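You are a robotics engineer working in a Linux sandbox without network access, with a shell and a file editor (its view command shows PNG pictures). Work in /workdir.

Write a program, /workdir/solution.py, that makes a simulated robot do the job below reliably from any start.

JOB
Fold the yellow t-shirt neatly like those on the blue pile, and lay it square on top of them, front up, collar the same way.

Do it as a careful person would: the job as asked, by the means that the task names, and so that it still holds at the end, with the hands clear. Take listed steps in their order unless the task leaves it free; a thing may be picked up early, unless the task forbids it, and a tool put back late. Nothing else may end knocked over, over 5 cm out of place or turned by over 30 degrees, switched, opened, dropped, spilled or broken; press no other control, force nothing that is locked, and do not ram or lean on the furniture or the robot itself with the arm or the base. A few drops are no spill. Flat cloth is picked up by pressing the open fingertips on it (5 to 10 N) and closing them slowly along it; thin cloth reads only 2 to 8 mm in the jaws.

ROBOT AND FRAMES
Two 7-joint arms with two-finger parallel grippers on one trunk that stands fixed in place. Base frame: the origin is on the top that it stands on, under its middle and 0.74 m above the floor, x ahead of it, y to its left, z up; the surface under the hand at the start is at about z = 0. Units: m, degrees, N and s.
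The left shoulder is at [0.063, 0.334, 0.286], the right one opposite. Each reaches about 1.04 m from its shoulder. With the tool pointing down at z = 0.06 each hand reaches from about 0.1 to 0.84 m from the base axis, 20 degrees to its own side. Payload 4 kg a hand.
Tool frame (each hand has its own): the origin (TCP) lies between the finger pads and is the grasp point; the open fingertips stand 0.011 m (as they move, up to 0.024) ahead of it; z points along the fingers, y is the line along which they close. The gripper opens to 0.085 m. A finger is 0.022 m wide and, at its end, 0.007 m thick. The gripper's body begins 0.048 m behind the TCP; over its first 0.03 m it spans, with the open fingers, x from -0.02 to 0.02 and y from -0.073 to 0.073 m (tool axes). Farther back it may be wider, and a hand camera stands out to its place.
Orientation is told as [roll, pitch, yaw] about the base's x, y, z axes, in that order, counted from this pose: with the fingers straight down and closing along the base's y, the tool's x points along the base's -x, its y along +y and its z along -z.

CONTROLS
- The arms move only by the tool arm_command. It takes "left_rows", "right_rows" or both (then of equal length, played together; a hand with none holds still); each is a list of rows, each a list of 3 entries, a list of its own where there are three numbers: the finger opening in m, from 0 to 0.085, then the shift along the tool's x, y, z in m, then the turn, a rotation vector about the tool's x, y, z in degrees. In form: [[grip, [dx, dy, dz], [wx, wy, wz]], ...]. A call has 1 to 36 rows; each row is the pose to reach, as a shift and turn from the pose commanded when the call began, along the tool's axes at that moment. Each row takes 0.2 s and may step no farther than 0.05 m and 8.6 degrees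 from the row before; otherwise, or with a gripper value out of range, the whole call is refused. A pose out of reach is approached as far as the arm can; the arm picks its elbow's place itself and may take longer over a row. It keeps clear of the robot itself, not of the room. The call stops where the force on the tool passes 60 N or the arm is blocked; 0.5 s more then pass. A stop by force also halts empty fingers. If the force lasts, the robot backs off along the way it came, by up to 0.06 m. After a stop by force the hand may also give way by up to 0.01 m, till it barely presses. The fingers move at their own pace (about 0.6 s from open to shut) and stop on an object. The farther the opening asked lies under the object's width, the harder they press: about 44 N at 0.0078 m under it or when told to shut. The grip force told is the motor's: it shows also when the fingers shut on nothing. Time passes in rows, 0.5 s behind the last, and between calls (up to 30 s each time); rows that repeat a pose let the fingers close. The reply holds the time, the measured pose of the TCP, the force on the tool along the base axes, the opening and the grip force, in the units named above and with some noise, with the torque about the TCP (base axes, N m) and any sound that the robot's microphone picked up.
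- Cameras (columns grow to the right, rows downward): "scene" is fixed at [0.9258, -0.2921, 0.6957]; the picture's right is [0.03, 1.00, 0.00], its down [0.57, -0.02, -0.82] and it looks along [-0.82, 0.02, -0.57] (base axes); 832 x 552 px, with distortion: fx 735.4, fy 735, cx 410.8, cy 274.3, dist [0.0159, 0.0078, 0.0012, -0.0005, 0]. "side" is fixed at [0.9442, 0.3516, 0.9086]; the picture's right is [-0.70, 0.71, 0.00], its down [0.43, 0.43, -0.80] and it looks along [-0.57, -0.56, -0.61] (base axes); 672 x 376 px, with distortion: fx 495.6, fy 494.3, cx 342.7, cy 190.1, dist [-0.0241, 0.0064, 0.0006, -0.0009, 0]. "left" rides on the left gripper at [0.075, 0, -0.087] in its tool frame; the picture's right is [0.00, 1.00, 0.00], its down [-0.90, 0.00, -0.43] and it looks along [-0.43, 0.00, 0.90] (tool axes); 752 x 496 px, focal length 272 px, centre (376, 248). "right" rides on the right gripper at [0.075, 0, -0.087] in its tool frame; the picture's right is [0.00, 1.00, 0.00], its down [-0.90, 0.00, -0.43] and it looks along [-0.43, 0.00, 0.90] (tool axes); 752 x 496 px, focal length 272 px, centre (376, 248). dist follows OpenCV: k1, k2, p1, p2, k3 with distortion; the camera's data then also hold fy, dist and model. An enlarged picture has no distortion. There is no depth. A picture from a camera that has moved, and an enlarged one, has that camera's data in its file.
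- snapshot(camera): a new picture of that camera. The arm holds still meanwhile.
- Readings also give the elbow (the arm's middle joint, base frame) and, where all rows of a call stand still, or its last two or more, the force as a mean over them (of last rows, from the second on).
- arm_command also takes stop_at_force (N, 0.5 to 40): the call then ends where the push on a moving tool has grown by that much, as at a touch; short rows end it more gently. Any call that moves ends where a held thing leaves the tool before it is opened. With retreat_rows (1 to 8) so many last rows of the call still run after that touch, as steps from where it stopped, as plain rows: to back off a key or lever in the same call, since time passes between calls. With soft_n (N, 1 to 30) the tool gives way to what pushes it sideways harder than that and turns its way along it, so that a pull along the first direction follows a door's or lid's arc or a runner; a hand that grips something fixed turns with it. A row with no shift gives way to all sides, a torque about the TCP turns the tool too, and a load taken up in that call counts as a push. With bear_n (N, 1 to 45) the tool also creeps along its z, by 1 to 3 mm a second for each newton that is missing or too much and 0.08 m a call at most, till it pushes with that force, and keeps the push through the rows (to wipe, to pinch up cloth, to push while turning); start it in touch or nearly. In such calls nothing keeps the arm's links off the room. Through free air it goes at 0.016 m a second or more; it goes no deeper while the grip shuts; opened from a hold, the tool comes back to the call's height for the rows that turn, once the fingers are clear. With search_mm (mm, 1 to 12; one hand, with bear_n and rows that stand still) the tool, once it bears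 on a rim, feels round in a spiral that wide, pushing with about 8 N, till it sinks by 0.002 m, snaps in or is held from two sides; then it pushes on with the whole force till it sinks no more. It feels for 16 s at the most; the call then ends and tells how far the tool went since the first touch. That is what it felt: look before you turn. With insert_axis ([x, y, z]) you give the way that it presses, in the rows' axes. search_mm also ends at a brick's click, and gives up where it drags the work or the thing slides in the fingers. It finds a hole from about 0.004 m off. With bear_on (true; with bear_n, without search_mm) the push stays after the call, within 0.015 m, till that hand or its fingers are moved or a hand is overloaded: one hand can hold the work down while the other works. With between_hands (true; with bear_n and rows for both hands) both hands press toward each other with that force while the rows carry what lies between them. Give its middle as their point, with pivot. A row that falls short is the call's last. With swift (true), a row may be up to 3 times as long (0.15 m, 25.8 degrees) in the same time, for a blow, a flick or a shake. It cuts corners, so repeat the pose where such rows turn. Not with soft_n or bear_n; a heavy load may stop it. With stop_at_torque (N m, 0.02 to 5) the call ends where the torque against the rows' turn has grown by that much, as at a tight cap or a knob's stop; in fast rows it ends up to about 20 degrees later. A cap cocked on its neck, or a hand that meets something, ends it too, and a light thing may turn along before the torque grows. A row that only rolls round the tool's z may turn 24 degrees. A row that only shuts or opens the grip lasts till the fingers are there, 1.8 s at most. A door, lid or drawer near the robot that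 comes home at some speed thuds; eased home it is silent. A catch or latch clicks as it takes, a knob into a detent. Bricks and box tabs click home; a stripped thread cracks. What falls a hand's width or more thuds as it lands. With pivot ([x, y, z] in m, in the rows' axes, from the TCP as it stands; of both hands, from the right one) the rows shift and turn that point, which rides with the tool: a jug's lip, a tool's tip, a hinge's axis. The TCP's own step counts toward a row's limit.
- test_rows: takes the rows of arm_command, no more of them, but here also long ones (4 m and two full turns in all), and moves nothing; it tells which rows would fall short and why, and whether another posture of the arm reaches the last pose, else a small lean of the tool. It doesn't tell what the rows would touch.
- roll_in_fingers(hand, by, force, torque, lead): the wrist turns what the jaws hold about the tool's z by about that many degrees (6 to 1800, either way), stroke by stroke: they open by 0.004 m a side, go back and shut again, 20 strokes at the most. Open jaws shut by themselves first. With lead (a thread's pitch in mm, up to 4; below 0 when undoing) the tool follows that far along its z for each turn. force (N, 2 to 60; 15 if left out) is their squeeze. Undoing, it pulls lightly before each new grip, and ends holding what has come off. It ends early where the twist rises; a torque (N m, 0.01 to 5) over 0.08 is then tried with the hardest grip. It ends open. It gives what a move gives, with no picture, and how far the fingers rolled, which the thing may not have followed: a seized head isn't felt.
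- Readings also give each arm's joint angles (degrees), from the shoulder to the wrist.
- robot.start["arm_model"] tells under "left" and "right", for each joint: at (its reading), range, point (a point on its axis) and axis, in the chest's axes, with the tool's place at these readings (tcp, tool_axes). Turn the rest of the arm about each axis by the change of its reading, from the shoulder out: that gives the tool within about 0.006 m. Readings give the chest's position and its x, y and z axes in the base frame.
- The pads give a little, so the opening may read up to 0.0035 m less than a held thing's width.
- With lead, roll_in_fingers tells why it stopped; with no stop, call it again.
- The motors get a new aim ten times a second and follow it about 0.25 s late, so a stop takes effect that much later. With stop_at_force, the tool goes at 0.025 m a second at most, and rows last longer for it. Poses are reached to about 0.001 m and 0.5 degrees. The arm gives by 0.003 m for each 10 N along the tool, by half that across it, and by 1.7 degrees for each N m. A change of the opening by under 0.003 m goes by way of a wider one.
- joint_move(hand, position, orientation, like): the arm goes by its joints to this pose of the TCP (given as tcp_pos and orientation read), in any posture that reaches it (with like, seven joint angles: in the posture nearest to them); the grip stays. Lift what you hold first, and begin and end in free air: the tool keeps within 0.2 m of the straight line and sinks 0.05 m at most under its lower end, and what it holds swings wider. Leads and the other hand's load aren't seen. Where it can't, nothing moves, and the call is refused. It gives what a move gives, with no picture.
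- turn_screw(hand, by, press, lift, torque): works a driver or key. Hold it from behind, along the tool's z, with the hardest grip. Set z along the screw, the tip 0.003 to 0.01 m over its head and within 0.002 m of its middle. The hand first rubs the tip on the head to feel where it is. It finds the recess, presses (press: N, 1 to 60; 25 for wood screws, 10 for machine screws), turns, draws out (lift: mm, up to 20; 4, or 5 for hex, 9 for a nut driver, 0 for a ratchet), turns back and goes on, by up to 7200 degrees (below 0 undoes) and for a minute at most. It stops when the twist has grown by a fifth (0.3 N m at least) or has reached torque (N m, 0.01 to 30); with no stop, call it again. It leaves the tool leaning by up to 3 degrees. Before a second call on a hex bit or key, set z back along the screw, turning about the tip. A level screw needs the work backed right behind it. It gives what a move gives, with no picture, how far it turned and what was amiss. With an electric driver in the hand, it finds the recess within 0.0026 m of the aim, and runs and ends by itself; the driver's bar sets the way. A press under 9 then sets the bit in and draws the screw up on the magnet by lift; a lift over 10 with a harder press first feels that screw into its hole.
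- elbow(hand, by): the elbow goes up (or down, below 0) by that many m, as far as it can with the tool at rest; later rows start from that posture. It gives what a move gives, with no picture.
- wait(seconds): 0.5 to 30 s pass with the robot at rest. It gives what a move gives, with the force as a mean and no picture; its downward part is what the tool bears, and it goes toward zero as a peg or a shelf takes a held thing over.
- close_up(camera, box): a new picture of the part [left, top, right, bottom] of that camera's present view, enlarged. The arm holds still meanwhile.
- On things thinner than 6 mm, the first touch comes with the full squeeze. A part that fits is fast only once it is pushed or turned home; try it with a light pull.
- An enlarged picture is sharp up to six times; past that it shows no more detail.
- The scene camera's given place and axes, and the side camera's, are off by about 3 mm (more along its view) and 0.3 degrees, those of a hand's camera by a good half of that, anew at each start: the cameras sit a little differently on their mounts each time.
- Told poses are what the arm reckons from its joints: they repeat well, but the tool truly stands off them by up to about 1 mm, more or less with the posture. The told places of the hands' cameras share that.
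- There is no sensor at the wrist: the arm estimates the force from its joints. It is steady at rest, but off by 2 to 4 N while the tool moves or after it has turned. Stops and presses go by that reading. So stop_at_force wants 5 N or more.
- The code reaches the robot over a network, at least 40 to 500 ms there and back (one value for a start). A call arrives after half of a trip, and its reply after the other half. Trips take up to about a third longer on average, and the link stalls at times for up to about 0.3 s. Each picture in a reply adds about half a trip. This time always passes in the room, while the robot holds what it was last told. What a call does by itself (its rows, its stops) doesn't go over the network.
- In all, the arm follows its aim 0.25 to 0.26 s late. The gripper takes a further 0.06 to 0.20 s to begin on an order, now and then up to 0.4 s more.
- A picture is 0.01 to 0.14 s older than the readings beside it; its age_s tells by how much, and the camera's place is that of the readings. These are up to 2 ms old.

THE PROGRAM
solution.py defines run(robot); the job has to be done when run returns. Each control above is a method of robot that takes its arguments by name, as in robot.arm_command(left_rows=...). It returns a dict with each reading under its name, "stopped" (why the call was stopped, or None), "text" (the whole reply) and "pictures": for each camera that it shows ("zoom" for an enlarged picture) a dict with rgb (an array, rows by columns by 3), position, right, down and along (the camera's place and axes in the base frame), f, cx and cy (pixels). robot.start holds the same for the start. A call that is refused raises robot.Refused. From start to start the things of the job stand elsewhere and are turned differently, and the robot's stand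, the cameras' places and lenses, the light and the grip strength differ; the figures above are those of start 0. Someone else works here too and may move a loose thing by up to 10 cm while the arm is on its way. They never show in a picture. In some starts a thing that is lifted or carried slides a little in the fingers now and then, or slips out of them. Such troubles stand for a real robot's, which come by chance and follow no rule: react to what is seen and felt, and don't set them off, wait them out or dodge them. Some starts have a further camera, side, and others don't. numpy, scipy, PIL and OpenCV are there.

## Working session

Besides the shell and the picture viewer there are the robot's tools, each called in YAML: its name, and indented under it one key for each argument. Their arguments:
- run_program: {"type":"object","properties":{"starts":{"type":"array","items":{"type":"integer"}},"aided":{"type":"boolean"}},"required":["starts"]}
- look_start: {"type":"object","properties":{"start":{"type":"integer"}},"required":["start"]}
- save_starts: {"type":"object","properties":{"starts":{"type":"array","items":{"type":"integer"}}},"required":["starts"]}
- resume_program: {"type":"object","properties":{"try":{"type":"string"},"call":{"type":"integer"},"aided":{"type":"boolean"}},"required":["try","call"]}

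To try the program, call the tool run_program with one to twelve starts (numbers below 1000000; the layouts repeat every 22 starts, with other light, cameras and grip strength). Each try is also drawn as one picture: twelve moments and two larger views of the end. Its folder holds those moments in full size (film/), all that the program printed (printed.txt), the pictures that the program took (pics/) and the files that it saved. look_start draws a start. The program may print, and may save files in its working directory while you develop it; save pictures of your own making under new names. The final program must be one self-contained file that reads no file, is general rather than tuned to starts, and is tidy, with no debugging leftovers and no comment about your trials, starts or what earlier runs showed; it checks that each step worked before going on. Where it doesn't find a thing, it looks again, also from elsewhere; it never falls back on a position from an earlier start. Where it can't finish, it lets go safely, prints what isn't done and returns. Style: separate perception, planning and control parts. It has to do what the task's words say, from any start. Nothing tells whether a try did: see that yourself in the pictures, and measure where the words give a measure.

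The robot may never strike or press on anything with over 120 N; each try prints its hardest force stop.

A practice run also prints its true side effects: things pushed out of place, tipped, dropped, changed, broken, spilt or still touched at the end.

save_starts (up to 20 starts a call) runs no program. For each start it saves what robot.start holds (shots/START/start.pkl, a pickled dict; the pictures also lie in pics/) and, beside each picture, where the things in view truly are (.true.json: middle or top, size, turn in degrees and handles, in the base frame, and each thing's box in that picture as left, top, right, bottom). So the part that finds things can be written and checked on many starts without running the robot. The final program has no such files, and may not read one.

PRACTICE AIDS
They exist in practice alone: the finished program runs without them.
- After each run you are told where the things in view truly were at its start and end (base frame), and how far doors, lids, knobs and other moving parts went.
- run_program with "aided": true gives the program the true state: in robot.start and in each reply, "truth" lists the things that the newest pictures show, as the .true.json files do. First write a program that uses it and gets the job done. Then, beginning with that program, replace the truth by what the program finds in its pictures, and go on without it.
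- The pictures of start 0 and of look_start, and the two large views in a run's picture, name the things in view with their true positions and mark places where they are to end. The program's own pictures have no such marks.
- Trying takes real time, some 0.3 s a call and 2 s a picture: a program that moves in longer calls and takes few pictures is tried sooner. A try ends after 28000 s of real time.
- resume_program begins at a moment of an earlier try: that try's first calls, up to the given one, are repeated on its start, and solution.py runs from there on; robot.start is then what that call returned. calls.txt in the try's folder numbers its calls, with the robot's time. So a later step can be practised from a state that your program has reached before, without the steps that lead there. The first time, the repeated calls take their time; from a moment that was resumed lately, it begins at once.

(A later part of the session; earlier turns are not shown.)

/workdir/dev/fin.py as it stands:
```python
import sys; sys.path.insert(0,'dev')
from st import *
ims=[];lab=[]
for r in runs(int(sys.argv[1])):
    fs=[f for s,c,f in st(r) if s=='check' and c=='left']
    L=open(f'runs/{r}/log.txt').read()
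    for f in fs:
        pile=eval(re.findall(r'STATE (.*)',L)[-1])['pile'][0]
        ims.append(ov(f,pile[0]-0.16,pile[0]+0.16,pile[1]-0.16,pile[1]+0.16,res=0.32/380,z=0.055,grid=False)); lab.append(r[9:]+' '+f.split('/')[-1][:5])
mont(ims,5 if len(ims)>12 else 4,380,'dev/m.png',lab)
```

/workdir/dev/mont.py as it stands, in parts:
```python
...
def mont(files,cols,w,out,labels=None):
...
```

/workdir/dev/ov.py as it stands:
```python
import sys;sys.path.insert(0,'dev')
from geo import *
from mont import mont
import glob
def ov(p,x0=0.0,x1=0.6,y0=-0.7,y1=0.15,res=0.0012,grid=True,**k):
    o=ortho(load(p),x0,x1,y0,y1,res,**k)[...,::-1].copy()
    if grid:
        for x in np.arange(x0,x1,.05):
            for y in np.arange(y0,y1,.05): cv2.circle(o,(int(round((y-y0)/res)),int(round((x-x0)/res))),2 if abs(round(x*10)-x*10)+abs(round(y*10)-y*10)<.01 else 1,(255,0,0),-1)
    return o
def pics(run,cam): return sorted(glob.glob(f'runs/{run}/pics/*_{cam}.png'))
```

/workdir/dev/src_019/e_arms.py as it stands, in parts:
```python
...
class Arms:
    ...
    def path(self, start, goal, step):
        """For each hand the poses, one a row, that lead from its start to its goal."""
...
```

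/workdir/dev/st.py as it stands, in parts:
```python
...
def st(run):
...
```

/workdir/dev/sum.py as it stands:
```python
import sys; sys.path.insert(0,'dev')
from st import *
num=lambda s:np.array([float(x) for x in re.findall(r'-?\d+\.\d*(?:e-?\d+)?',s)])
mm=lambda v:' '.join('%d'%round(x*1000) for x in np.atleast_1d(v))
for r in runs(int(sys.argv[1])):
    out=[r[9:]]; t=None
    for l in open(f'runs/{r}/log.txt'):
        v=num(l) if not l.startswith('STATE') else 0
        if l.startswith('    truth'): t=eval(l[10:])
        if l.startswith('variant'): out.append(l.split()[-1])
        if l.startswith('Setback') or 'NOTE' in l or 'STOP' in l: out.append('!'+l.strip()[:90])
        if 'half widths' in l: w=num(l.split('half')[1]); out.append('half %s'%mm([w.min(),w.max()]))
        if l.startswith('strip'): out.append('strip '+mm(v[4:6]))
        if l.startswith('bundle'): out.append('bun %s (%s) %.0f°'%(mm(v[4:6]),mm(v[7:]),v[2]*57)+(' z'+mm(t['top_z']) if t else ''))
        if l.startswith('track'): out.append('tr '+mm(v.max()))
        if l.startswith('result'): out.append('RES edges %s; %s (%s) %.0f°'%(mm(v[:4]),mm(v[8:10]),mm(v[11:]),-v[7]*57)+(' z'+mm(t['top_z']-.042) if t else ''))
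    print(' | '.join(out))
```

run_program:
  starts: [132,133,135,136,137,138,139,144,148,149,150,152]
  aided: true

```text
start 132: the program ran to its end; ended at 168 s after 73 calls; force stops 0; side effects: none; picture: runs/024_start132/film.png
truly, at the start (base frame, m): yellow t-shirt middle [0.286, -0.252, 0.035], its own corners (two of the hem, then the upper outer ends) [[0.33, -0.236, 0.003], [0.288, -0.239, 0.001], [0.225, -0.192, 0.001], [0.328, -0.347, 0.001]], the middle of its top edge [0.237, -0.278, 0.007], 21% lying open; folded blue t-shirt middle [0.339, 0.125, 0.031], turned 91.0 degrees; folded blue t-shirt middle [0.34, 0.133, 0.01], turned 89.0 degrees
truly, at the end (base frame, m): yellow t-shirt middle [0.354, 0.125, 0.054], its own corners (two of the hem, then the upper outer ends) [[0.258, 0.076, 0.049], [0.258, 0.205, 0.049], [0.306, 0.112, 0.051], [0.343, 0.046, 0.051]], the middle of its top edge [0.246, 0.129, 0.043], 29% lying open; folded blue t-shirt middle [0.346, 0.126, 0.031], turned 91.0 degrees; folded blue t-shirt middle [0.346, 0.134, 0.01], turned 89.0 degrees
Done: the shirt lies folded on the pile.

start 133: the program ran to its end; ended at 150 s after 73 calls; force stops 0; side effects: none; picture: runs/024_start133/film.png
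truly, at the start (base frame, m): yellow t-shirt middle [0.3, -0.295, 0.035], its own corners (two of the hem, then the upper outer ends) [[0.346, -0.298, 0.003], [0.307, -0.284, 0.001], [0.269, -0.215, 0.001], [0.3, -0.4, 0.001]], the middle of its top edge [0.245, -0.299, 0.007], 21% lying open; folded blue t-shirt middle [0.289, 0.125, 0.031], turned 91.0 degrees; folded blue t-shirt middle [0.29, 0.133, 0.01], turned 89.0 degrees
truly, at the end (base frame, m): yellow t-shirt middle [0.302, 0.131, 0.052], its own corners (two of the hem, then the upper outer ends) [[0.197, 0.077, 0.051], [0.201, 0.208, 0.053], [0.261, 0.132, 0.054], [0.273, 0.048, 0.052]], the middle of its top edge [0.193, 0.121, 0.048], 30% lying open; folded blue t-shirt middle [0.291, 0.125, 0.031], turned 92.0 degrees; folded blue t-shirt middle [0.291, 0.133, 0.01], turned 89.0 degrees
Done: the shirt lies folded on the pile.

start 135: the program ran to its end; ended at 225 s after 100 calls; force stops 0; side effects: te shirt is still touched; picture: runs/024_start135/film.png
truly, at the start (base frame, m): yellow t-shirt middle [0.292, -0.099, 0.035], its own corners (two of the hem, then the upper outer ends) [[0.334, -0.079, 0.003], [0.293, -0.086, 0.001], [0.225, -0.046, 0.001], [0.344, -0.19, 0.001]], the middle of its top edge [0.246, -0.13, 0.007], 21% lying open; folded blue t-shirt middle [0.289, 0.275, 0.031], turned 91.0 degrees; folded blue t-shirt middle [0.29, 0.283, 0.01], turned 89.0 degrees
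truly, at the end (base frame, m): yellow t-shirt middle [0.322, -0.024, 0.162], its own corners (two of the hem, then the upper outer ends) [[0.444, -0.158, 0.002], [0.465, -0.172, 0.293], [0.29, 0.046, 0.343], [0.212, -0.085, 0.001]], the middle of its top edge [0.311, 0.091, 0.124], 16% lying open; folded blue t-shirt middle [0.289, 0.275, 0.031], turned 91.0 degrees; folded blue t-shirt middle [0.29, 0.283, 0.01], turned 89.0 degrees
Setback in check: a move ended early (out of reach).
GAVE UP

start 136: the program ran to its end; ended at 173 s after 74 calls; force stops 0; side effects: none; picture: runs/024_start136/film.png
truly, at the start (base frame, m): yellow t-shirt middle [0.26, -0.254, 0.035], its own corners (two of the hem, then the upper outer ends) [[0.305, -0.243, 0.003], [0.263, -0.241, 0.001], [0.205, -0.188, 0.001], [0.292, -0.353, 0.001]], the middle of its top edge [0.209, -0.275, 0.007], 21% lying open; folded blue t-shirt middle [0.239, 0.075, 0.031], turned 91.0 degrees; folded blue t-shirt middle [0.24, 0.083, 0.01], turned 89.0 degrees
truly, at the end (base frame, m): yellow t-shirt middle [0.247, 0.076, 0.055], its own corners (two of the hem, then the upper outer ends) [[0.152, 0.051, 0.051], [0.152, 0.103, 0.048], [0.209, 0.061, 0.071], [0.216, 0.036, 0.05]], the middle of its top edge [0.142, 0.072, 0.046], 26% lying open; folded blue t-shirt middle [0.235, 0.078, 0.031], turned 89.0 degrees; folded blue t-shirt middle [0.242, 0.083, 0.01], turned 89.0 degrees
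Done: the shirt lies folded on the pile.

start 137: the program ran to its end; ended at 165 s after 73 calls; force stops 0; side effects: none; picture: runs/024_start137/film.png
truly, at the start (base frame, m): yellow t-shirt middle [0.334, -0.189, 0.035], its own corners (two of the hem, then the upper outer ends) [[0.379, -0.202, 0.003], [0.343, -0.18, 0.001], [0.32, -0.105, 0.001], [0.312, -0.291, 0.001]], the middle of its top edge [0.279, -0.181, 0.007], 20% lying open; folded blue t-shirt middle [0.339, 0.225, 0.031], turned 91.0 degrees; folded blue t-shirt middle [0.34, 0.234, 0.01], turned 89.0 degrees
truly, at the end (base frame, m): yellow t-shirt middle [0.352, 0.225, 0.054], its own corners (two of the hem, then the upper outer ends) [[0.254, 0.179, 0.05], [0.245, 0.292, 0.057], [0.315, 0.207, 0.073], [0.32, 0.148, 0.054]], the middle of its top edge [0.25, 0.232, 0.051], 28% lying open; folded blue t-shirt middle [0.344, 0.225, 0.031], turned 91.0 degrees; folded blue t-shirt middle [0.344, 0.234, 0.01], turned 89.0 degrees
Done: the shirt lies folded on the pile.

start 138: the program ran to its end; ended at 223 s after 111 calls; force stops 1, the hardest at 60 N; side effects: none; picture: runs/024_start138/film.png
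truly, at the start (base frame, m): yellow t-shirt middle [0.261, -0.32, 0.035], its own corners (two of the hem, then the upper outer ends) [[0.306, -0.334, 0.003], [0.27, -0.311, 0.001], [0.248, -0.236, 0.001], [0.238, -0.422, 0.001]], the middle of its top edge [0.206, -0.312, 0.007], 21% lying open; folded blue t-shirt middle [0.339, 0.025, 0.031], turned 91.0 degrees; folded blue t-shirt middle [0.34, 0.034, 0.01], turned 89.0 degrees
truly, at the end (base frame, m): yellow t-shirt middle [0.369, -0.355, 0.013], its own corners (two of the hem, then the upper outer ends) [[0.365, -0.127, 0.002], [0.313, -0.203, 0.002], [0.404, -0.481, 0.017], [0.375, -0.335, 0.001]], the middle of its top edge [0.391, -0.547, 0.002], 40% lying open; folded blue t-shirt middle [0.339, 0.025, 0.031], turned 91.0 degrees; folded blue t-shirt middle [0.34, 0.034, 0.01], turned 89.0 degrees
Setback in fold_in_half: a move ended early (out of reach).
Setback in spread: a move ended early (stopped in row 11 (left hand): the force on the tool passed its limit at 60 N (the readings are from after the stop); the commanded pose is now the measured one).
GAVE UP

start 139: the program ran to its end; ended at 171 s after 73 calls; force stops 0; side effects: none; picture: runs/024_start139/film.png
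truly, at the start (base frame, m): yellow t-shirt middle [0.324, -0.065, 0.035], its own corners (two of the hem, then the upper outer ends) [[0.368, -0.052, 0.003], [0.327, -0.052, 0.001], [0.267, 0.0, 0.001], [0.358, -0.163, 0.001]], the middle of its top edge [0.273, -0.087, 0.007], 21% lying open; folded blue t-shirt middle [0.339, 0.325, 0.031], turned 91.0 degrees; folded blue t-shirt middle [0.34, 0.334, 0.01], turned 89.0 degrees
truly, at the end (base frame, m): yellow t-shirt middle [0.352, 0.326, 0.054], its own corners (two of the hem, then the upper outer ends) [[0.253, 0.278, 0.05], [0.251, 0.337, 0.057], [0.328, 0.393, 0.059], [0.323, 0.252, 0.051]], the middle of its top edge [0.244, 0.331, 0.055], 26% lying open; folded blue t-shirt middle [0.346, 0.325, 0.031], turned 92.0 degrees; folded blue t-shirt middle [0.347, 0.333, 0.01], turned 89.0 degrees
Done: the shirt lies folded on the pile.

start 144: the program ran to its end; ended at 203 s after 100 calls; force stops 0; side effects: none; picture: runs/024_start144/film.png
truly, at the start (base frame, m): yellow t-shirt middle [0.388, -0.247, 0.035], its own corners (two of the hem, then the upper outer ends) [[0.433, -0.235, 0.003], [0.391, -0.234, 0.001], [0.333, -0.181, 0.001], [0.421, -0.346, 0.001]], the middle of its top edge [0.337, -0.268, 0.007], 21% lying open; folded blue t-shirt middle [0.339, 0.075, 0.031], turned 91.0 degrees; folded blue t-shirt middle [0.34, 0.084, 0.01], turned 89.0 degrees
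truly, at the end (base frame, m): yellow t-shirt middle [0.38, -0.212, 0.032], its own corners (two of the hem, then the upper outer ends) [[0.415, -0.265, 0.001], [0.45, -0.181, 0.002], [0.366, -0.145, 0.001], [0.368, -0.255, 0.032]], the middle of its top edge [0.331, -0.253, 0.016], 19% lying open; folded blue t-shirt middle [0.333, 0.074, 0.031], turned 92.0 degrees; folded blue t-shirt middle [0.334, 0.082, 0.01], turned 89.0 degrees
Setback in check: the pinch failed: the shirt slipped out of the fingers.
Setback in check: the pinch failed: the shirt slipped out of the fingers.
Setback in check: the pinch failed: the shirt slipped out of the fingers.
Setback in take_sleeve: the hands would meet.
GAVE UP

start 148: the program ran to its end; ended at 159 s after 83 calls; force stops 0; side effects: none; picture: runs/024_start148/film.png
truly, at the start (base frame, m): yellow t-shirt middle [0.286, -0.278, 0.035], its own corners (two of the hem, then the upper outer ends) [[0.331, -0.268, 0.003], [0.29, -0.265, 0.001], [0.233, -0.211, 0.001], [0.316, -0.378, 0.001]], the middle of its top edge [0.234, -0.298, 0.007], 21% lying open; folded blue t-shirt middle [0.239, 0.125, 0.031], turned 91.0 degrees
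truly, at the end (base frame, m): yellow t-shirt middle [0.248, 0.122, 0.053], its own corners (two of the hem, then the upper outer ends) [[0.155, 0.086, 0.052], [0.158, 0.164, 0.055], [0.188, 0.096, 0.067], [0.228, 0.061, 0.051]], the middle of its top edge [0.141, 0.112, 0.044], 27% lying open; folded blue t-shirt middle [0.243, 0.126, 0.031], turned 92.0 degrees; folded blue t-shirt middle [0.245, 0.133, 0.01], turned 89.0 degrees
Done: the shirt lies folded on the pile.

start 149: the program ran to its end; ended at 208 s after 115 calls; force stops 0; side effects: none; picture: runs/024_start149/film.png
truly, at the start (base frame, m): yellow t-shirt middle [0.248, -0.251, 0.035], its own corners (two of the hem, then the upper outer ends) [[0.293, -0.239, 0.003], [0.251, -0.238, 0.001], [0.192, -0.186, 0.001], [0.281, -0.35, 0.001]], the middle of its top edge [0.197, -0.272, 0.007], 21% lying open
truly, at the end (base frame, m): yellow t-shirt middle [0.247, -0.172, 0.027], its own corners (two of the hem, then the upper outer ends) [[0.282, -0.195, 0.005], [0.271, -0.067, 0.002], [0.225, -0.169, 0.013], [0.264, -0.161, 0.016]], the middle of its top edge [0.234, -0.146, 0.001], 21% lying open; folded blue t-shirt middle [0.241, 0.176, 0.031], turned 90.0 degrees; folded blue t-shirt middle [0.242, 0.184, 0.01], turned 88.0 degrees
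Setback in check: a move ended early (out of reach).
Setback in take_sleeve: the shirt has moved.
Setback in take_sleeve: the shirt has moved.
Setback in take_sleeve: the shirt has moved.
Setback in take_sleeve: the shirt has moved.
Setback in take_sleeve: the shirt has moved.
Setback in take_sleeve: the shirt has moved.
GAVE UP

start 150: the program ran to its end; ended at 237 s after 97 calls; force stops 0; side effects: none; picture: runs/024_start150/film.png
truly, at the start (base frame, m): yellow t-shirt middle [0.31, -0.055, 0.035], its own corners (two of the hem, then the upper outer ends) [[0.354, -0.041, 0.003], [0.313, -0.043, 0.001], [0.25, 0.006, 0.001], [0.351, -0.152, 0.001]], the middle of its top edge [0.261, -0.081, 0.007], 21% lying open; folded blue t-shirt middle [0.289, 0.275, 0.031], turned 91.0 degrees; folded blue t-shirt middle [0.29, 0.283, 0.01], turned 89.0 degrees
truly, at the end (base frame, m): yellow t-shirt middle [0.35, -0.123, 0.031], its own corners (two of the hem, then the upper outer ends) [[0.435, -0.017, 0.007], [0.258, -0.069, 0.002], [0.4, -0.074, 0.016], [0.398, -0.084, 0.041]], the middle of its top edge [0.383, -0.154, 0.078], 24% lying open; folded blue t-shirt middle [0.289, 0.275, 0.031], turned 91.0 degrees; folded blue t-shirt middle [0.29, 0.284, 0.01], turned 89.0 degrees
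Setback in check: a move ended early (out of reach).
Setback in take_hem: the hem does not lie straight.
GAVE UP

start 152: the program ran to its end; ended at 154 s after 73 calls; force stops 0; side effects: none; picture: runs/024_start152/film.png
truly, at the start (base frame, m): yellow t-shirt middle [0.308, -0.371, 0.035], its own corners (two of the hem, then the upper outer ends) [[0.354, -0.373, 0.003], [0.315, -0.36, 0.001], [0.275, -0.292, 0.001], [0.31, -0.475, 0.001]], the middle of its top edge [0.253, -0.376, 0.007], 21% lying open; folded blue t-shirt middle [0.289, 0.025, 0.031], turned 91.0 degrees; folded blue t-shirt middle [0.29, 0.033, 0.01], turned 89.0 degrees
truly, at the end (base frame, m): yellow t-shirt middle [0.306, 0.042, 0.053], its own corners (two of the hem, then the upper outer ends) [[0.254, -0.031, 0.043], [0.188, 0.073, 0.046], [0.262, 0.008, 0.064], [0.355, -0.016, 0.05]], the middle of its top edge [0.208, 0.059, 0.064], 28% lying open; folded blue t-shirt middle [0.295, 0.027, 0.031], turned 89.0 degrees; folded blue t-shirt middle [0.296, 0.036, 0.01], turned 87.0 degrees
BAD
Done: the shirt lies folded on the pile.
```

```bash
cd /workdir; python3 dev/sum.py 24 | cut -c1-520; python3 dev/fin.py 24
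```

```text
132 | (((0.066,-0.064),(0.04,-0.04)),'relay') | half 86 94 | strip 416 177 | tr -4 | RES edges 2 -7 -3 14; 215 192 (9 1 2 10) 2° z35 | tr -3 | RES edges -6 -3 3 11; 211 199 (7 0 3 2) -1° z37
133 | (((0.066,-0.064),(0.05,-0.05)),'relay') | half 83 87 | strip 420 178 | tr 3 | RES edges -11 1 -3 15; 213 195 (4 0 1 5) 3° z37 | tr -4 | RES edges -9 -3 7 19; 210 210 (8 0 2 5) 1° z35
135 | (((0.066,-0.064),(0.05,-0.05)),'relay') | half 89 95 | strip 418 177 | tr -6 | RES edges -14 1 3 13; 212 193 (6 2 5 10) -1° z40 | tr -3 | !NOTE ["left hand out of reach, approached as far as the arm can: row 1 (row 1: the arm wou | !Setback in check: a move ended early (out of reach).
136 | (((0.066,-0.048),(0.04,-0.04)),'relay') | half 83 94 | strip 412 170 | tr -4 | RES edges -12 -6 -3 -10; 205 175 (5 0 1 2) 1° z55 | tr 3 | RES edges -3 -7 -2 0; 209 184 (8 3 5 1) 0° z42
137 | (((0.066,-0.064),(0.04,-0.04)),'relay') | half 84 89 | strip 419 171 | tr -1 | RES edges -15 -2 10 -7; 203 186 (3 0 6 1) 2° z47 | tr 7 | RES edges -7 -3 3 19; 209 196 (6 1 4 7) -5° z38
138 | (((0.066,-0.064),(0.05,-0.05)),'relay') | half 53 72 | half 79 96 | half 84 90 | strip 417 172 | !NOTE ['left hand out of reach, approached as far as the arm can: row 8 (row 8: the arm wou | !Setback in fold_in_half: a move ended early (out of reach). | !NOTE ['left hand out of reach, approached as far as the arm can: row 1 (row 1: the arm wou | ![work/spread/carry rows 22] t=209.8 wall=1573 STOP=stopped in row 11 (left hand): the forc | !NOTE ['stops so far: 1, the hardest at 60 N', 'stopped in row 11 (left 
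139 | (((0.066,-0.064),(0.04,-0.04)),'relay') | half 76 91 | strip 419 176 | tr -4 | RES edges -6 -2 7 -6; 212 187 (7 0 0 5) 2° z37 | tr -2 | RES edges -10 -4 -1 2; 211 189 (4 2 1 0) -0° z32
144 | (((0.066,-0.048),(0.05,-0.05)),'relay') | half 76 86 | strip 419 170 | tr 0 | RES edges -9 17 20 2; 214 194 (7 17 16 2) 0° z43 | !Setback in check: the pinch failed: the shirt slipped out of the fingers. | tr -1 | RES edges -13 18 12 2; 216 198 (9 12 4 1) -0° z40 | !Setback in check: the pinch failed: the shirt slipped out of the fingers. | tr 1 | RES edges -13 17 10 2; 218 198 (9 6 4 1) 1° z38 | !Setback in check: the pinch failed: the shirt slipped out of the fingers. | !Setback in take_sleeve: the hands wo
148 | (((0.066,-0.048),(0.04,-0.04)),'relay') | half 90 98 | strip 419 173 | tr -2 | RES edges -4 -7 -5 5; 207 181 (9 0 3 2) 0° z52 | tr 2 | RES edges -2 -4 4 2; 213 189 (8 0 4 3) 2° z33
149 | (((0.066,-0.048),(0.04,-0.04)),'relay') | half 80 91 | strip 420 173 | tr -3 | RES edges 1 -4 11 2; 220 199 (5 1 2 0) 4° z39 | tr -3 | !NOTE ["left hand out of reach, approached as far as the arm can: row 2 (row 2: the arm wou | !Setback in check: a move ended early (out of reach). | !Setback in take_sleeve: the shirt has moved. | !Setback in take_sleeve: the shirt has moved. | !Setback in take_sleeve: the shirt has moved. | !Setback in take_sleeve: the shirt has moved. | !Setback in take_sleeve: the shirt ha
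150 | (((0.066,-0.048),(0.04,-0.04)),'relay') | half 83 89 | strip 421 174 | tr -4 | RES edges -16 17 7 33; 204 221 (7 30 2 4) -3° z40 | !NOTE ["left hand out of reach, approached as far as the arm can: row 12 (row 12: the arm w | !Setback in check: a move ended early (out of reach). | !Setback in take_hem: the hem does not lie straight.
152 | (((0.066,-0.048),(0.04,-0.04)),'relay') | half 78 93 | strip 423 173 | tr -2 | tr -4 | RES edges -14 9 16 18; 217 189 (1 12 21 11) -2° z40 | tr -2 | tr -7 | RES edges -13 -5 18 32; 199 198 (24 12 11 11) -13° z44
```

View /workdir/dev/m.png

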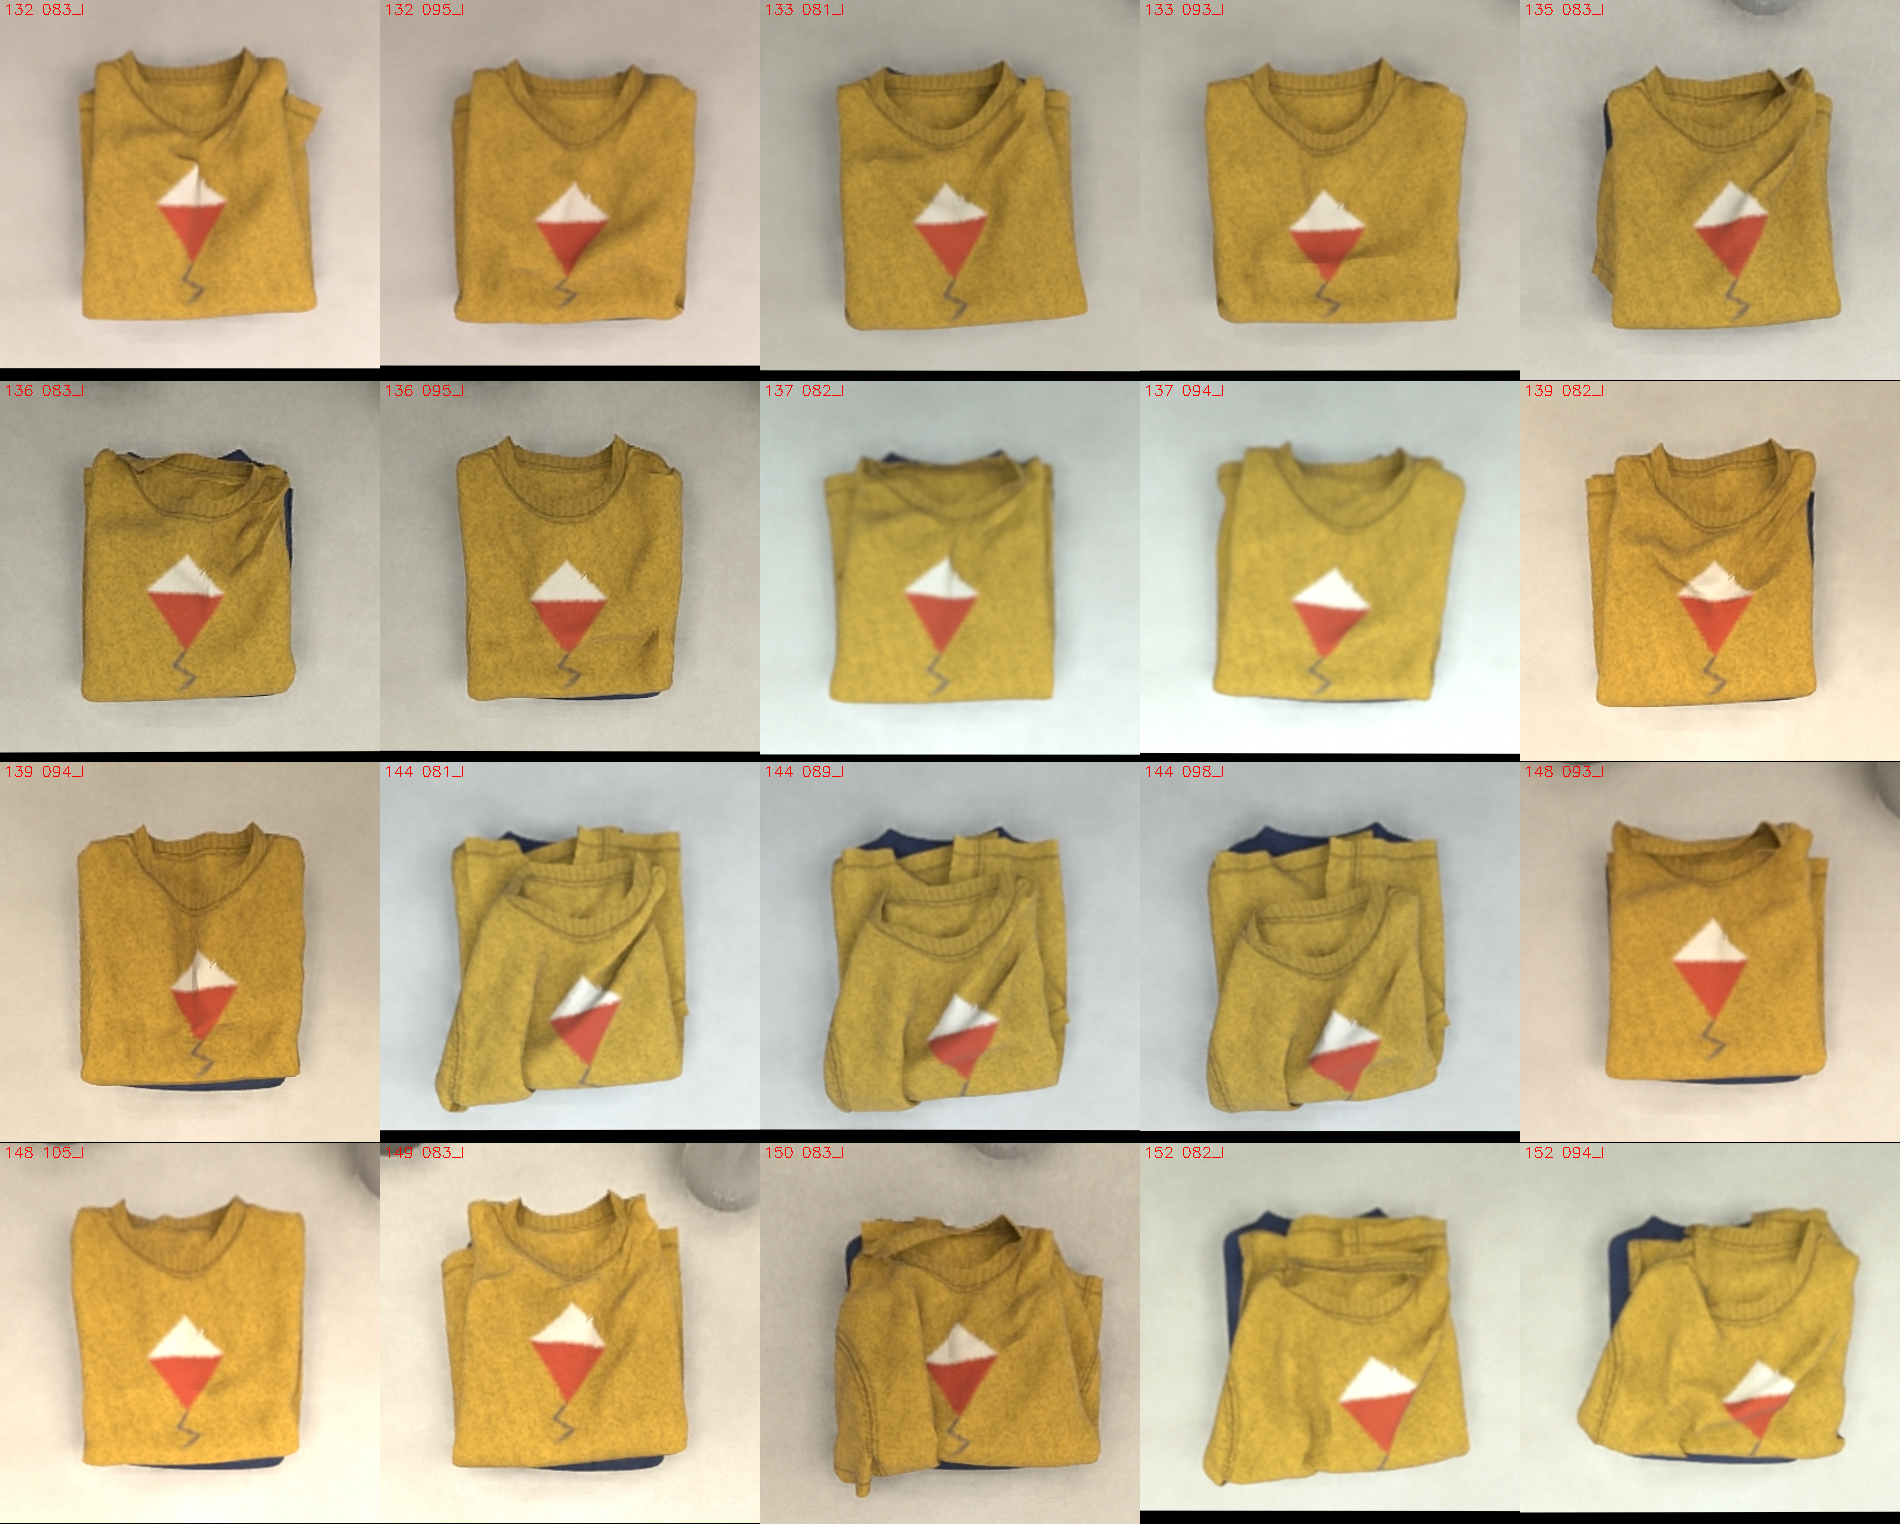

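```bash
cd /workdir && for n in 135 149 150 138; do echo "== $n"; grep -B7 "NOTE" runs/024_start$n/log.txt | grep -v "truth\|^PIC\|^--\|STATE" | cut -c1-330; done | head -90
```

```text
== 135
track [-0.023 -0.004 -0.006 -0.003]
    clearance 0.0317
[work/check/carry rows 11] t=159.9 wall=1298
    l [0.156 0.333 0.269] yaw 91 [  0. -15.] F [0.0, -4.6, -2.8] gap 0.0051 32.8 q [  6 -29  25 134  -3  77 106] err 0.3019
    r [0.16  0.218 0.25 ] yaw 91 [-0. 15.] F [3.0, 6.4, 3.1] gap 0.0065 32.7 q [  79   26    2   86   -6   52 -163] err 0.2852
    NOTE ["left hand out of reach, approached as far as the arm can: row 1 (row 1: the arm would meet the robot's body; short by 0.03 m and 0.0 degrees)"]
== 149
track [-0.02  -0.005 -0.005 -0.003]
    clearance 0.0173
[work/check/carry rows 12] t=146.8 wall=1222
    l [0.107 0.223 0.256] yaw 91 [  0. -20.] F [-0.6, -8.7, -4.0] gap 0.0059 30.2 q [ 61 -42  12 141  -4  66  38] err 0.2939
    r [0.11  0.126 0.252] yaw 91 [-0. 20.] F [4.0, 2.8, -1.3] gap 0.0056 31.1 q [ 100   11   22  110  -13   41 -158] err 0.2897
    NOTE ["left hand out of reach, approached as far as the arm can: row 2 (row 2: the arm would meet the robot's body; short by 0.007 m and 0.0 degrees)"]
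== 150
[work/check/bring_to_pile/pinch/carry rows 1] t=161.5 wall=1272
    l [0.399 0.333 0.081] yaw 87 [-11. -19.] F [-3.4, -1.3, -1.0] gap 0.0032 40.5 q [ -4  35  15 113 -29  54 132] err 0.0008
    r [0.403 0.244 0.081] yaw 87 [-9. 20.] F [-1.7, -0.9, 2.2] gap 0.0036 40.4 q [  49   54   -2   67  -23   51 -129] err 0.0001
    clearance 0.0222
[work/check/bring_to_pile/carry rows 12] t=165.5 wall=1331
    l [0.171 0.324 0.257] yaw 92 [  1. -20.] F [-4.3, -0.4, -1.7] gap 0.0032 40.9 q [ -9 -22  22 135 -10  75 120] err 0.0148
    r [0.16  0.222 0.266] yaw 92 [-1. 20.] F [-0.1, -2.2, 0.4] gap 0.0032 40.5 q [  79   23    3   88   -9   50 -159] err 0.0004
    NOTE ["left hand out of reach, approached as far as the arm can: row 12 (row 12: the arm would meet the robot's body; short by 0.014 m and 0.0 degrees)"]
== 138
[work/fold_in_half/bring_to_pile/pinch/carry rows 1] t=163.1 wall=1278
    l [ 0.253 -0.185  0.042] yaw 183 [  9. -10.] F [2.4, -3.6, 3.4] gap 0.0036 8.7 q [ 69  44  -6  98  23  28 -95] err 0.0006
    r [ 0.386 -0.168  0.041] yaw 183 [ -9. -10.] F [-4.3, -4.6, 0.0] gap 0.0036 32.3 q [ 38  40  11 109  -3  44 -24] err 0.0005
    clearance 0.0139
[work/fold_in_half/bring_to_pile/carry rows 23] t=165.3 wall=1305
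    l [ 0.251 -0.198  0.301] yaw 91 [ 0. -9.] F [4.3, -2.7, 1.5] gap 0.0036 8.2 q [ 68  32 -12  66  15  78 -80] err 0.3367
    r [ 0.391 -0.2    0.337] yaw 91 [-0.  9.] F [-4.8, -5.8, -0.9] gap 0.0036 32.7 q [ 30  12  12  88  -4  88 -20] err 0.2699
    NOTE ['left hand out of reach, approached as far as the arm can: row 8 (row 8: the arm would meet the other arm; short by 0.028 m and 3.0 degrees)']
Setback in fold_in_half: a move ended early (out of reach).
    clearance 0.0285
[work/let_go rows 13] t=167.8 wall=1329
    l [ 0.25  -0.198  0.32 ] yaw 179 [ 9. -3.] F [3.9, -2.6, 2.8] gap 0.0036 8.9 q [ 68  32 -12  62  15  82 -79] err 0.2696
    r [ 0.391 -0.201  0.365] yaw 177 [-8. -1.] F [-5.5, -2.8, -0.6] gap 0.0036 33.0 q [ -4  14 -32  83   5  93 -31] err 0.3084
    NOTE ['left hand out of reach, approached as far as the arm can: row 1 (row 1: the arm would meet the other arm; short by 0.02 m and 0.0 degrees)']
    r [ 0.35 -0.6   0.06] yaw 142 [0. 0.] F [-2.4, -3.2, 1.0] gap 0.0029 32.3 q [-40  33   4 115  -5  32  10] err 0.0008
[work/spread/pinch/carry rows 1] t=207.2 wall=1535
    l [ 0.352 -0.222  0.039] yaw 177 [0. 0.] F [1.7, -2.5, 2.2] gap 0.0043 33.0 q [ 56  59 -14  63  14  60 -67] err 0.0003
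    r [ 0.35 -0.6   0.06] yaw 142 [0. 0.] F [-2.5, -3.0, 0.6] gap 0.0029 32.8 q [-40  33   4 115  -5  32  10] err 0.0008
[work/spread/carry rows 22] t=209.8 wall=1573 STOP=stopped in row 11 (left hand): the force on the tool passed its limit at 60 N (the readings are from after the stop); the commanded pose is now the measured one
    l [ 0.49  -0.184  0.35 ] yaw 180 [  0. -28.] F [0.2, -2.9, 3.4] gap 0.004 32.8 q [ 43  41 -16  42   8  81 -53] err 0.2836
    r [ 0.49  -0.576  0.352] yaw 180 [0. 0.] F [-3.1, -1.6, -1.0] gap 0.0029 33.0 q [-33  25  -6  67   2  88  28] err 0.2844
    NOTE ['stops so far: 1, the hardest at 60 N', 'stopped in row 11 (left hand): the force on the tool passed its limit at 60 N (the readings are from after the stop); the commanded pose is now the measured one']
Setback in spread: a move ended early (stopped in row 11 (left hand): the force on the tool passed its limit at 60 N (the readings are from after the stop); the commanded pose is now the measured one).
[work/let_go rows 14] t=214.2 wall=1626
    l [ 0.369 -0.134  0.089] yaw 180 [  8. -15.] F [0.9, -2.3, 2.6] gap 0.004 32.9 q [ 48  39 -11  99  11  26 -65] err 0.0014
    r [ 0.37  -0.527  0.089] yaw 180 [ 1. -1.] F [-5.0, -3.7, -0.5] gap 0.0029 33.0 q [-36  27  -4 120   3  32  30] err 0.0010
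    NOTE ['stops so far: 1, the hardest at 60 N']
[work/let_go/release rows 4] t=216.7 wall=1642
    l [ 0.37  -0.134  0.199] yaw 180 [  8. -15.] F [2.1, -2.8, 1.5] gap 0.04 0.0 q [ 46  29 -14  92   8  43 -62] err 0.0015
    r [ 0.37  -0.526  0.2  ] yaw 180 [ 1. -1.] F [-4.7, -3.2, 1.0] gap 0.0396 0.0 q [-36  15  -4 111   1  53  31] err 0.0006
    NOTE ['stops so far: 1, the hardest at 60 N']
[work/let_go/swing swing] t=220.4 wall=1645
    l [0.38 0.3  0.36] yaw 180 [0. 0.] F [1.1, -4.2, 3.2] gap 0.04 0.1 q [ 6  1  1 96  0 83 -5] err 0.0005
    r [ 0.369 -0.526  0.2  ] yaw 180 [ 1. -1.] F [-2.7, -1.5, 1.7] gap 0.0396 0.1 q [-36  15  -4 111   1  53  31] err 0.0007
    NOTE ['stops so far: 1, the hardest at 60 N']
[work/let_go/swing swing] t=223.0 wall=1648
    l [0.38  0.3   0.359] yaw 180 [0. 0.] F [2.0, -5.1, 2.7] gap 0.04 0.1 q [ 6  1  1 96  0 83 -5] err 0.0007
    r [ 0.38 -0.3   0.36] yaw 180 [0. 0.] F [-3.0, -3.9, -0.2] gap 0.0396 0.1 q [-1  1 -6 95  0 83 -5] err 0.0005
    NOTE ['stops so far: 1, the hardest at 60 N']
```

```bash
cd /workdir && grep -n "cuff\|half widths" runs/024_start138/log.txt | cut -c1-260; python3 - <<'E'
import sys; sys.path.insert(0,'dev')
from st import *
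r='024_start138'
S=[x for x in st(r) if x[0] in('take_sleeve','spread','take_far_side')]
print([(s,c,f[-13:]) for s,c,f in S])
ims=[ov(f,0,.6,-.75,.15,res=.9/470) for s,c,f in S if 1]
mont(ims,4,470,'dev/m.png',[s+f[-13:] for s,c,f in S])
E
```

```text
34:cuffs [Cuff(tip=array([ 0.236, -0.435]), along=array([0.982, 0.19 ]), out=array([ 0.19 , -0.982]), score=0.2431262140695334), Cuff(tip=array([ 0.328, -0.415]), along=array([0.441, 0.897]), out=array([ 0.897, -0.441]), score=-1.1499434884166513)]
64:far cuff Cuff(tip=array([ 0.297, -0.206]), along=array([0.999, 0.038]), out=array([-0.038,  0.999]), score=-0.6689772300830961)
135:cuff Cuff(tip=array([ 0.476, -0.227]), along=array([-0.54 , -0.842]), out=array([ 0.842, -0.54 ]), score=-0.11993552627131682) (0.25112223361589037, 0.32210000661923915) half widths [0.066 0.063 0.053 0.053 0.058 0.064 0.072]
179:cuff Cuff(tip=array([ 0.538, -0.233]), along=array([-0.45 , -0.893]), out=array([ 0.893, -0.45 ]), score=0.39327542590632836) (0.25374636521916366, 0.3222085303305753) half widths [0.087 0.087 0.086 0.085 0.084 0.079 0.096]
243:cuff Cuff(tip=array([ 0.524, -0.249]), along=array([-0.586, -0.81 ]), out=array([ 0.81 , -0.586]), score=0.09977694091636502) (0.245305040630613, 0.33124036462627326) half widths [0.084 0.084 0.086 0.086 0.088 0.086 0.09 ]
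326:cuffs []
356:far cuff Cuff(tip=array([ 0.333, -0.207]), along=array([ 0.999, -0.047]), out=array([0.047, 0.999]), score=-inf)
[('take_sleeve', 'right', '012_right.png'), ('take_sleeve', 'right', '014_right.png'), ('take_sleeve', 'right', '017_right.png'), ('take_sleeve', 'left', '/021_left.png'), ('spread', 'left', '/025_left.png'), ('spread', 'left', '/027_left.png'), ('take_far_side', 'right', '051_right.png'), ('take_far_side', 'right', '054_right.png'), ('take_far_side', 'right', '067_right.png'), ('take_far_side', 'right', '070_right.png'), ('take_far_side', 'right', '088_right.png'), ('take_far_side', 'right', '091_right.png'), ('take_sleeve', 'right', '114_right.png'), ('take_sleeve', 'right', '116_right.png'), ('take_sleeve', 'right', '118_right.png'), ('take_sleeve', 'left', '/123_left.png'), ('spread', 'left', '/127_left.png'), ('spread', 'left', '/129_left.png')]
```

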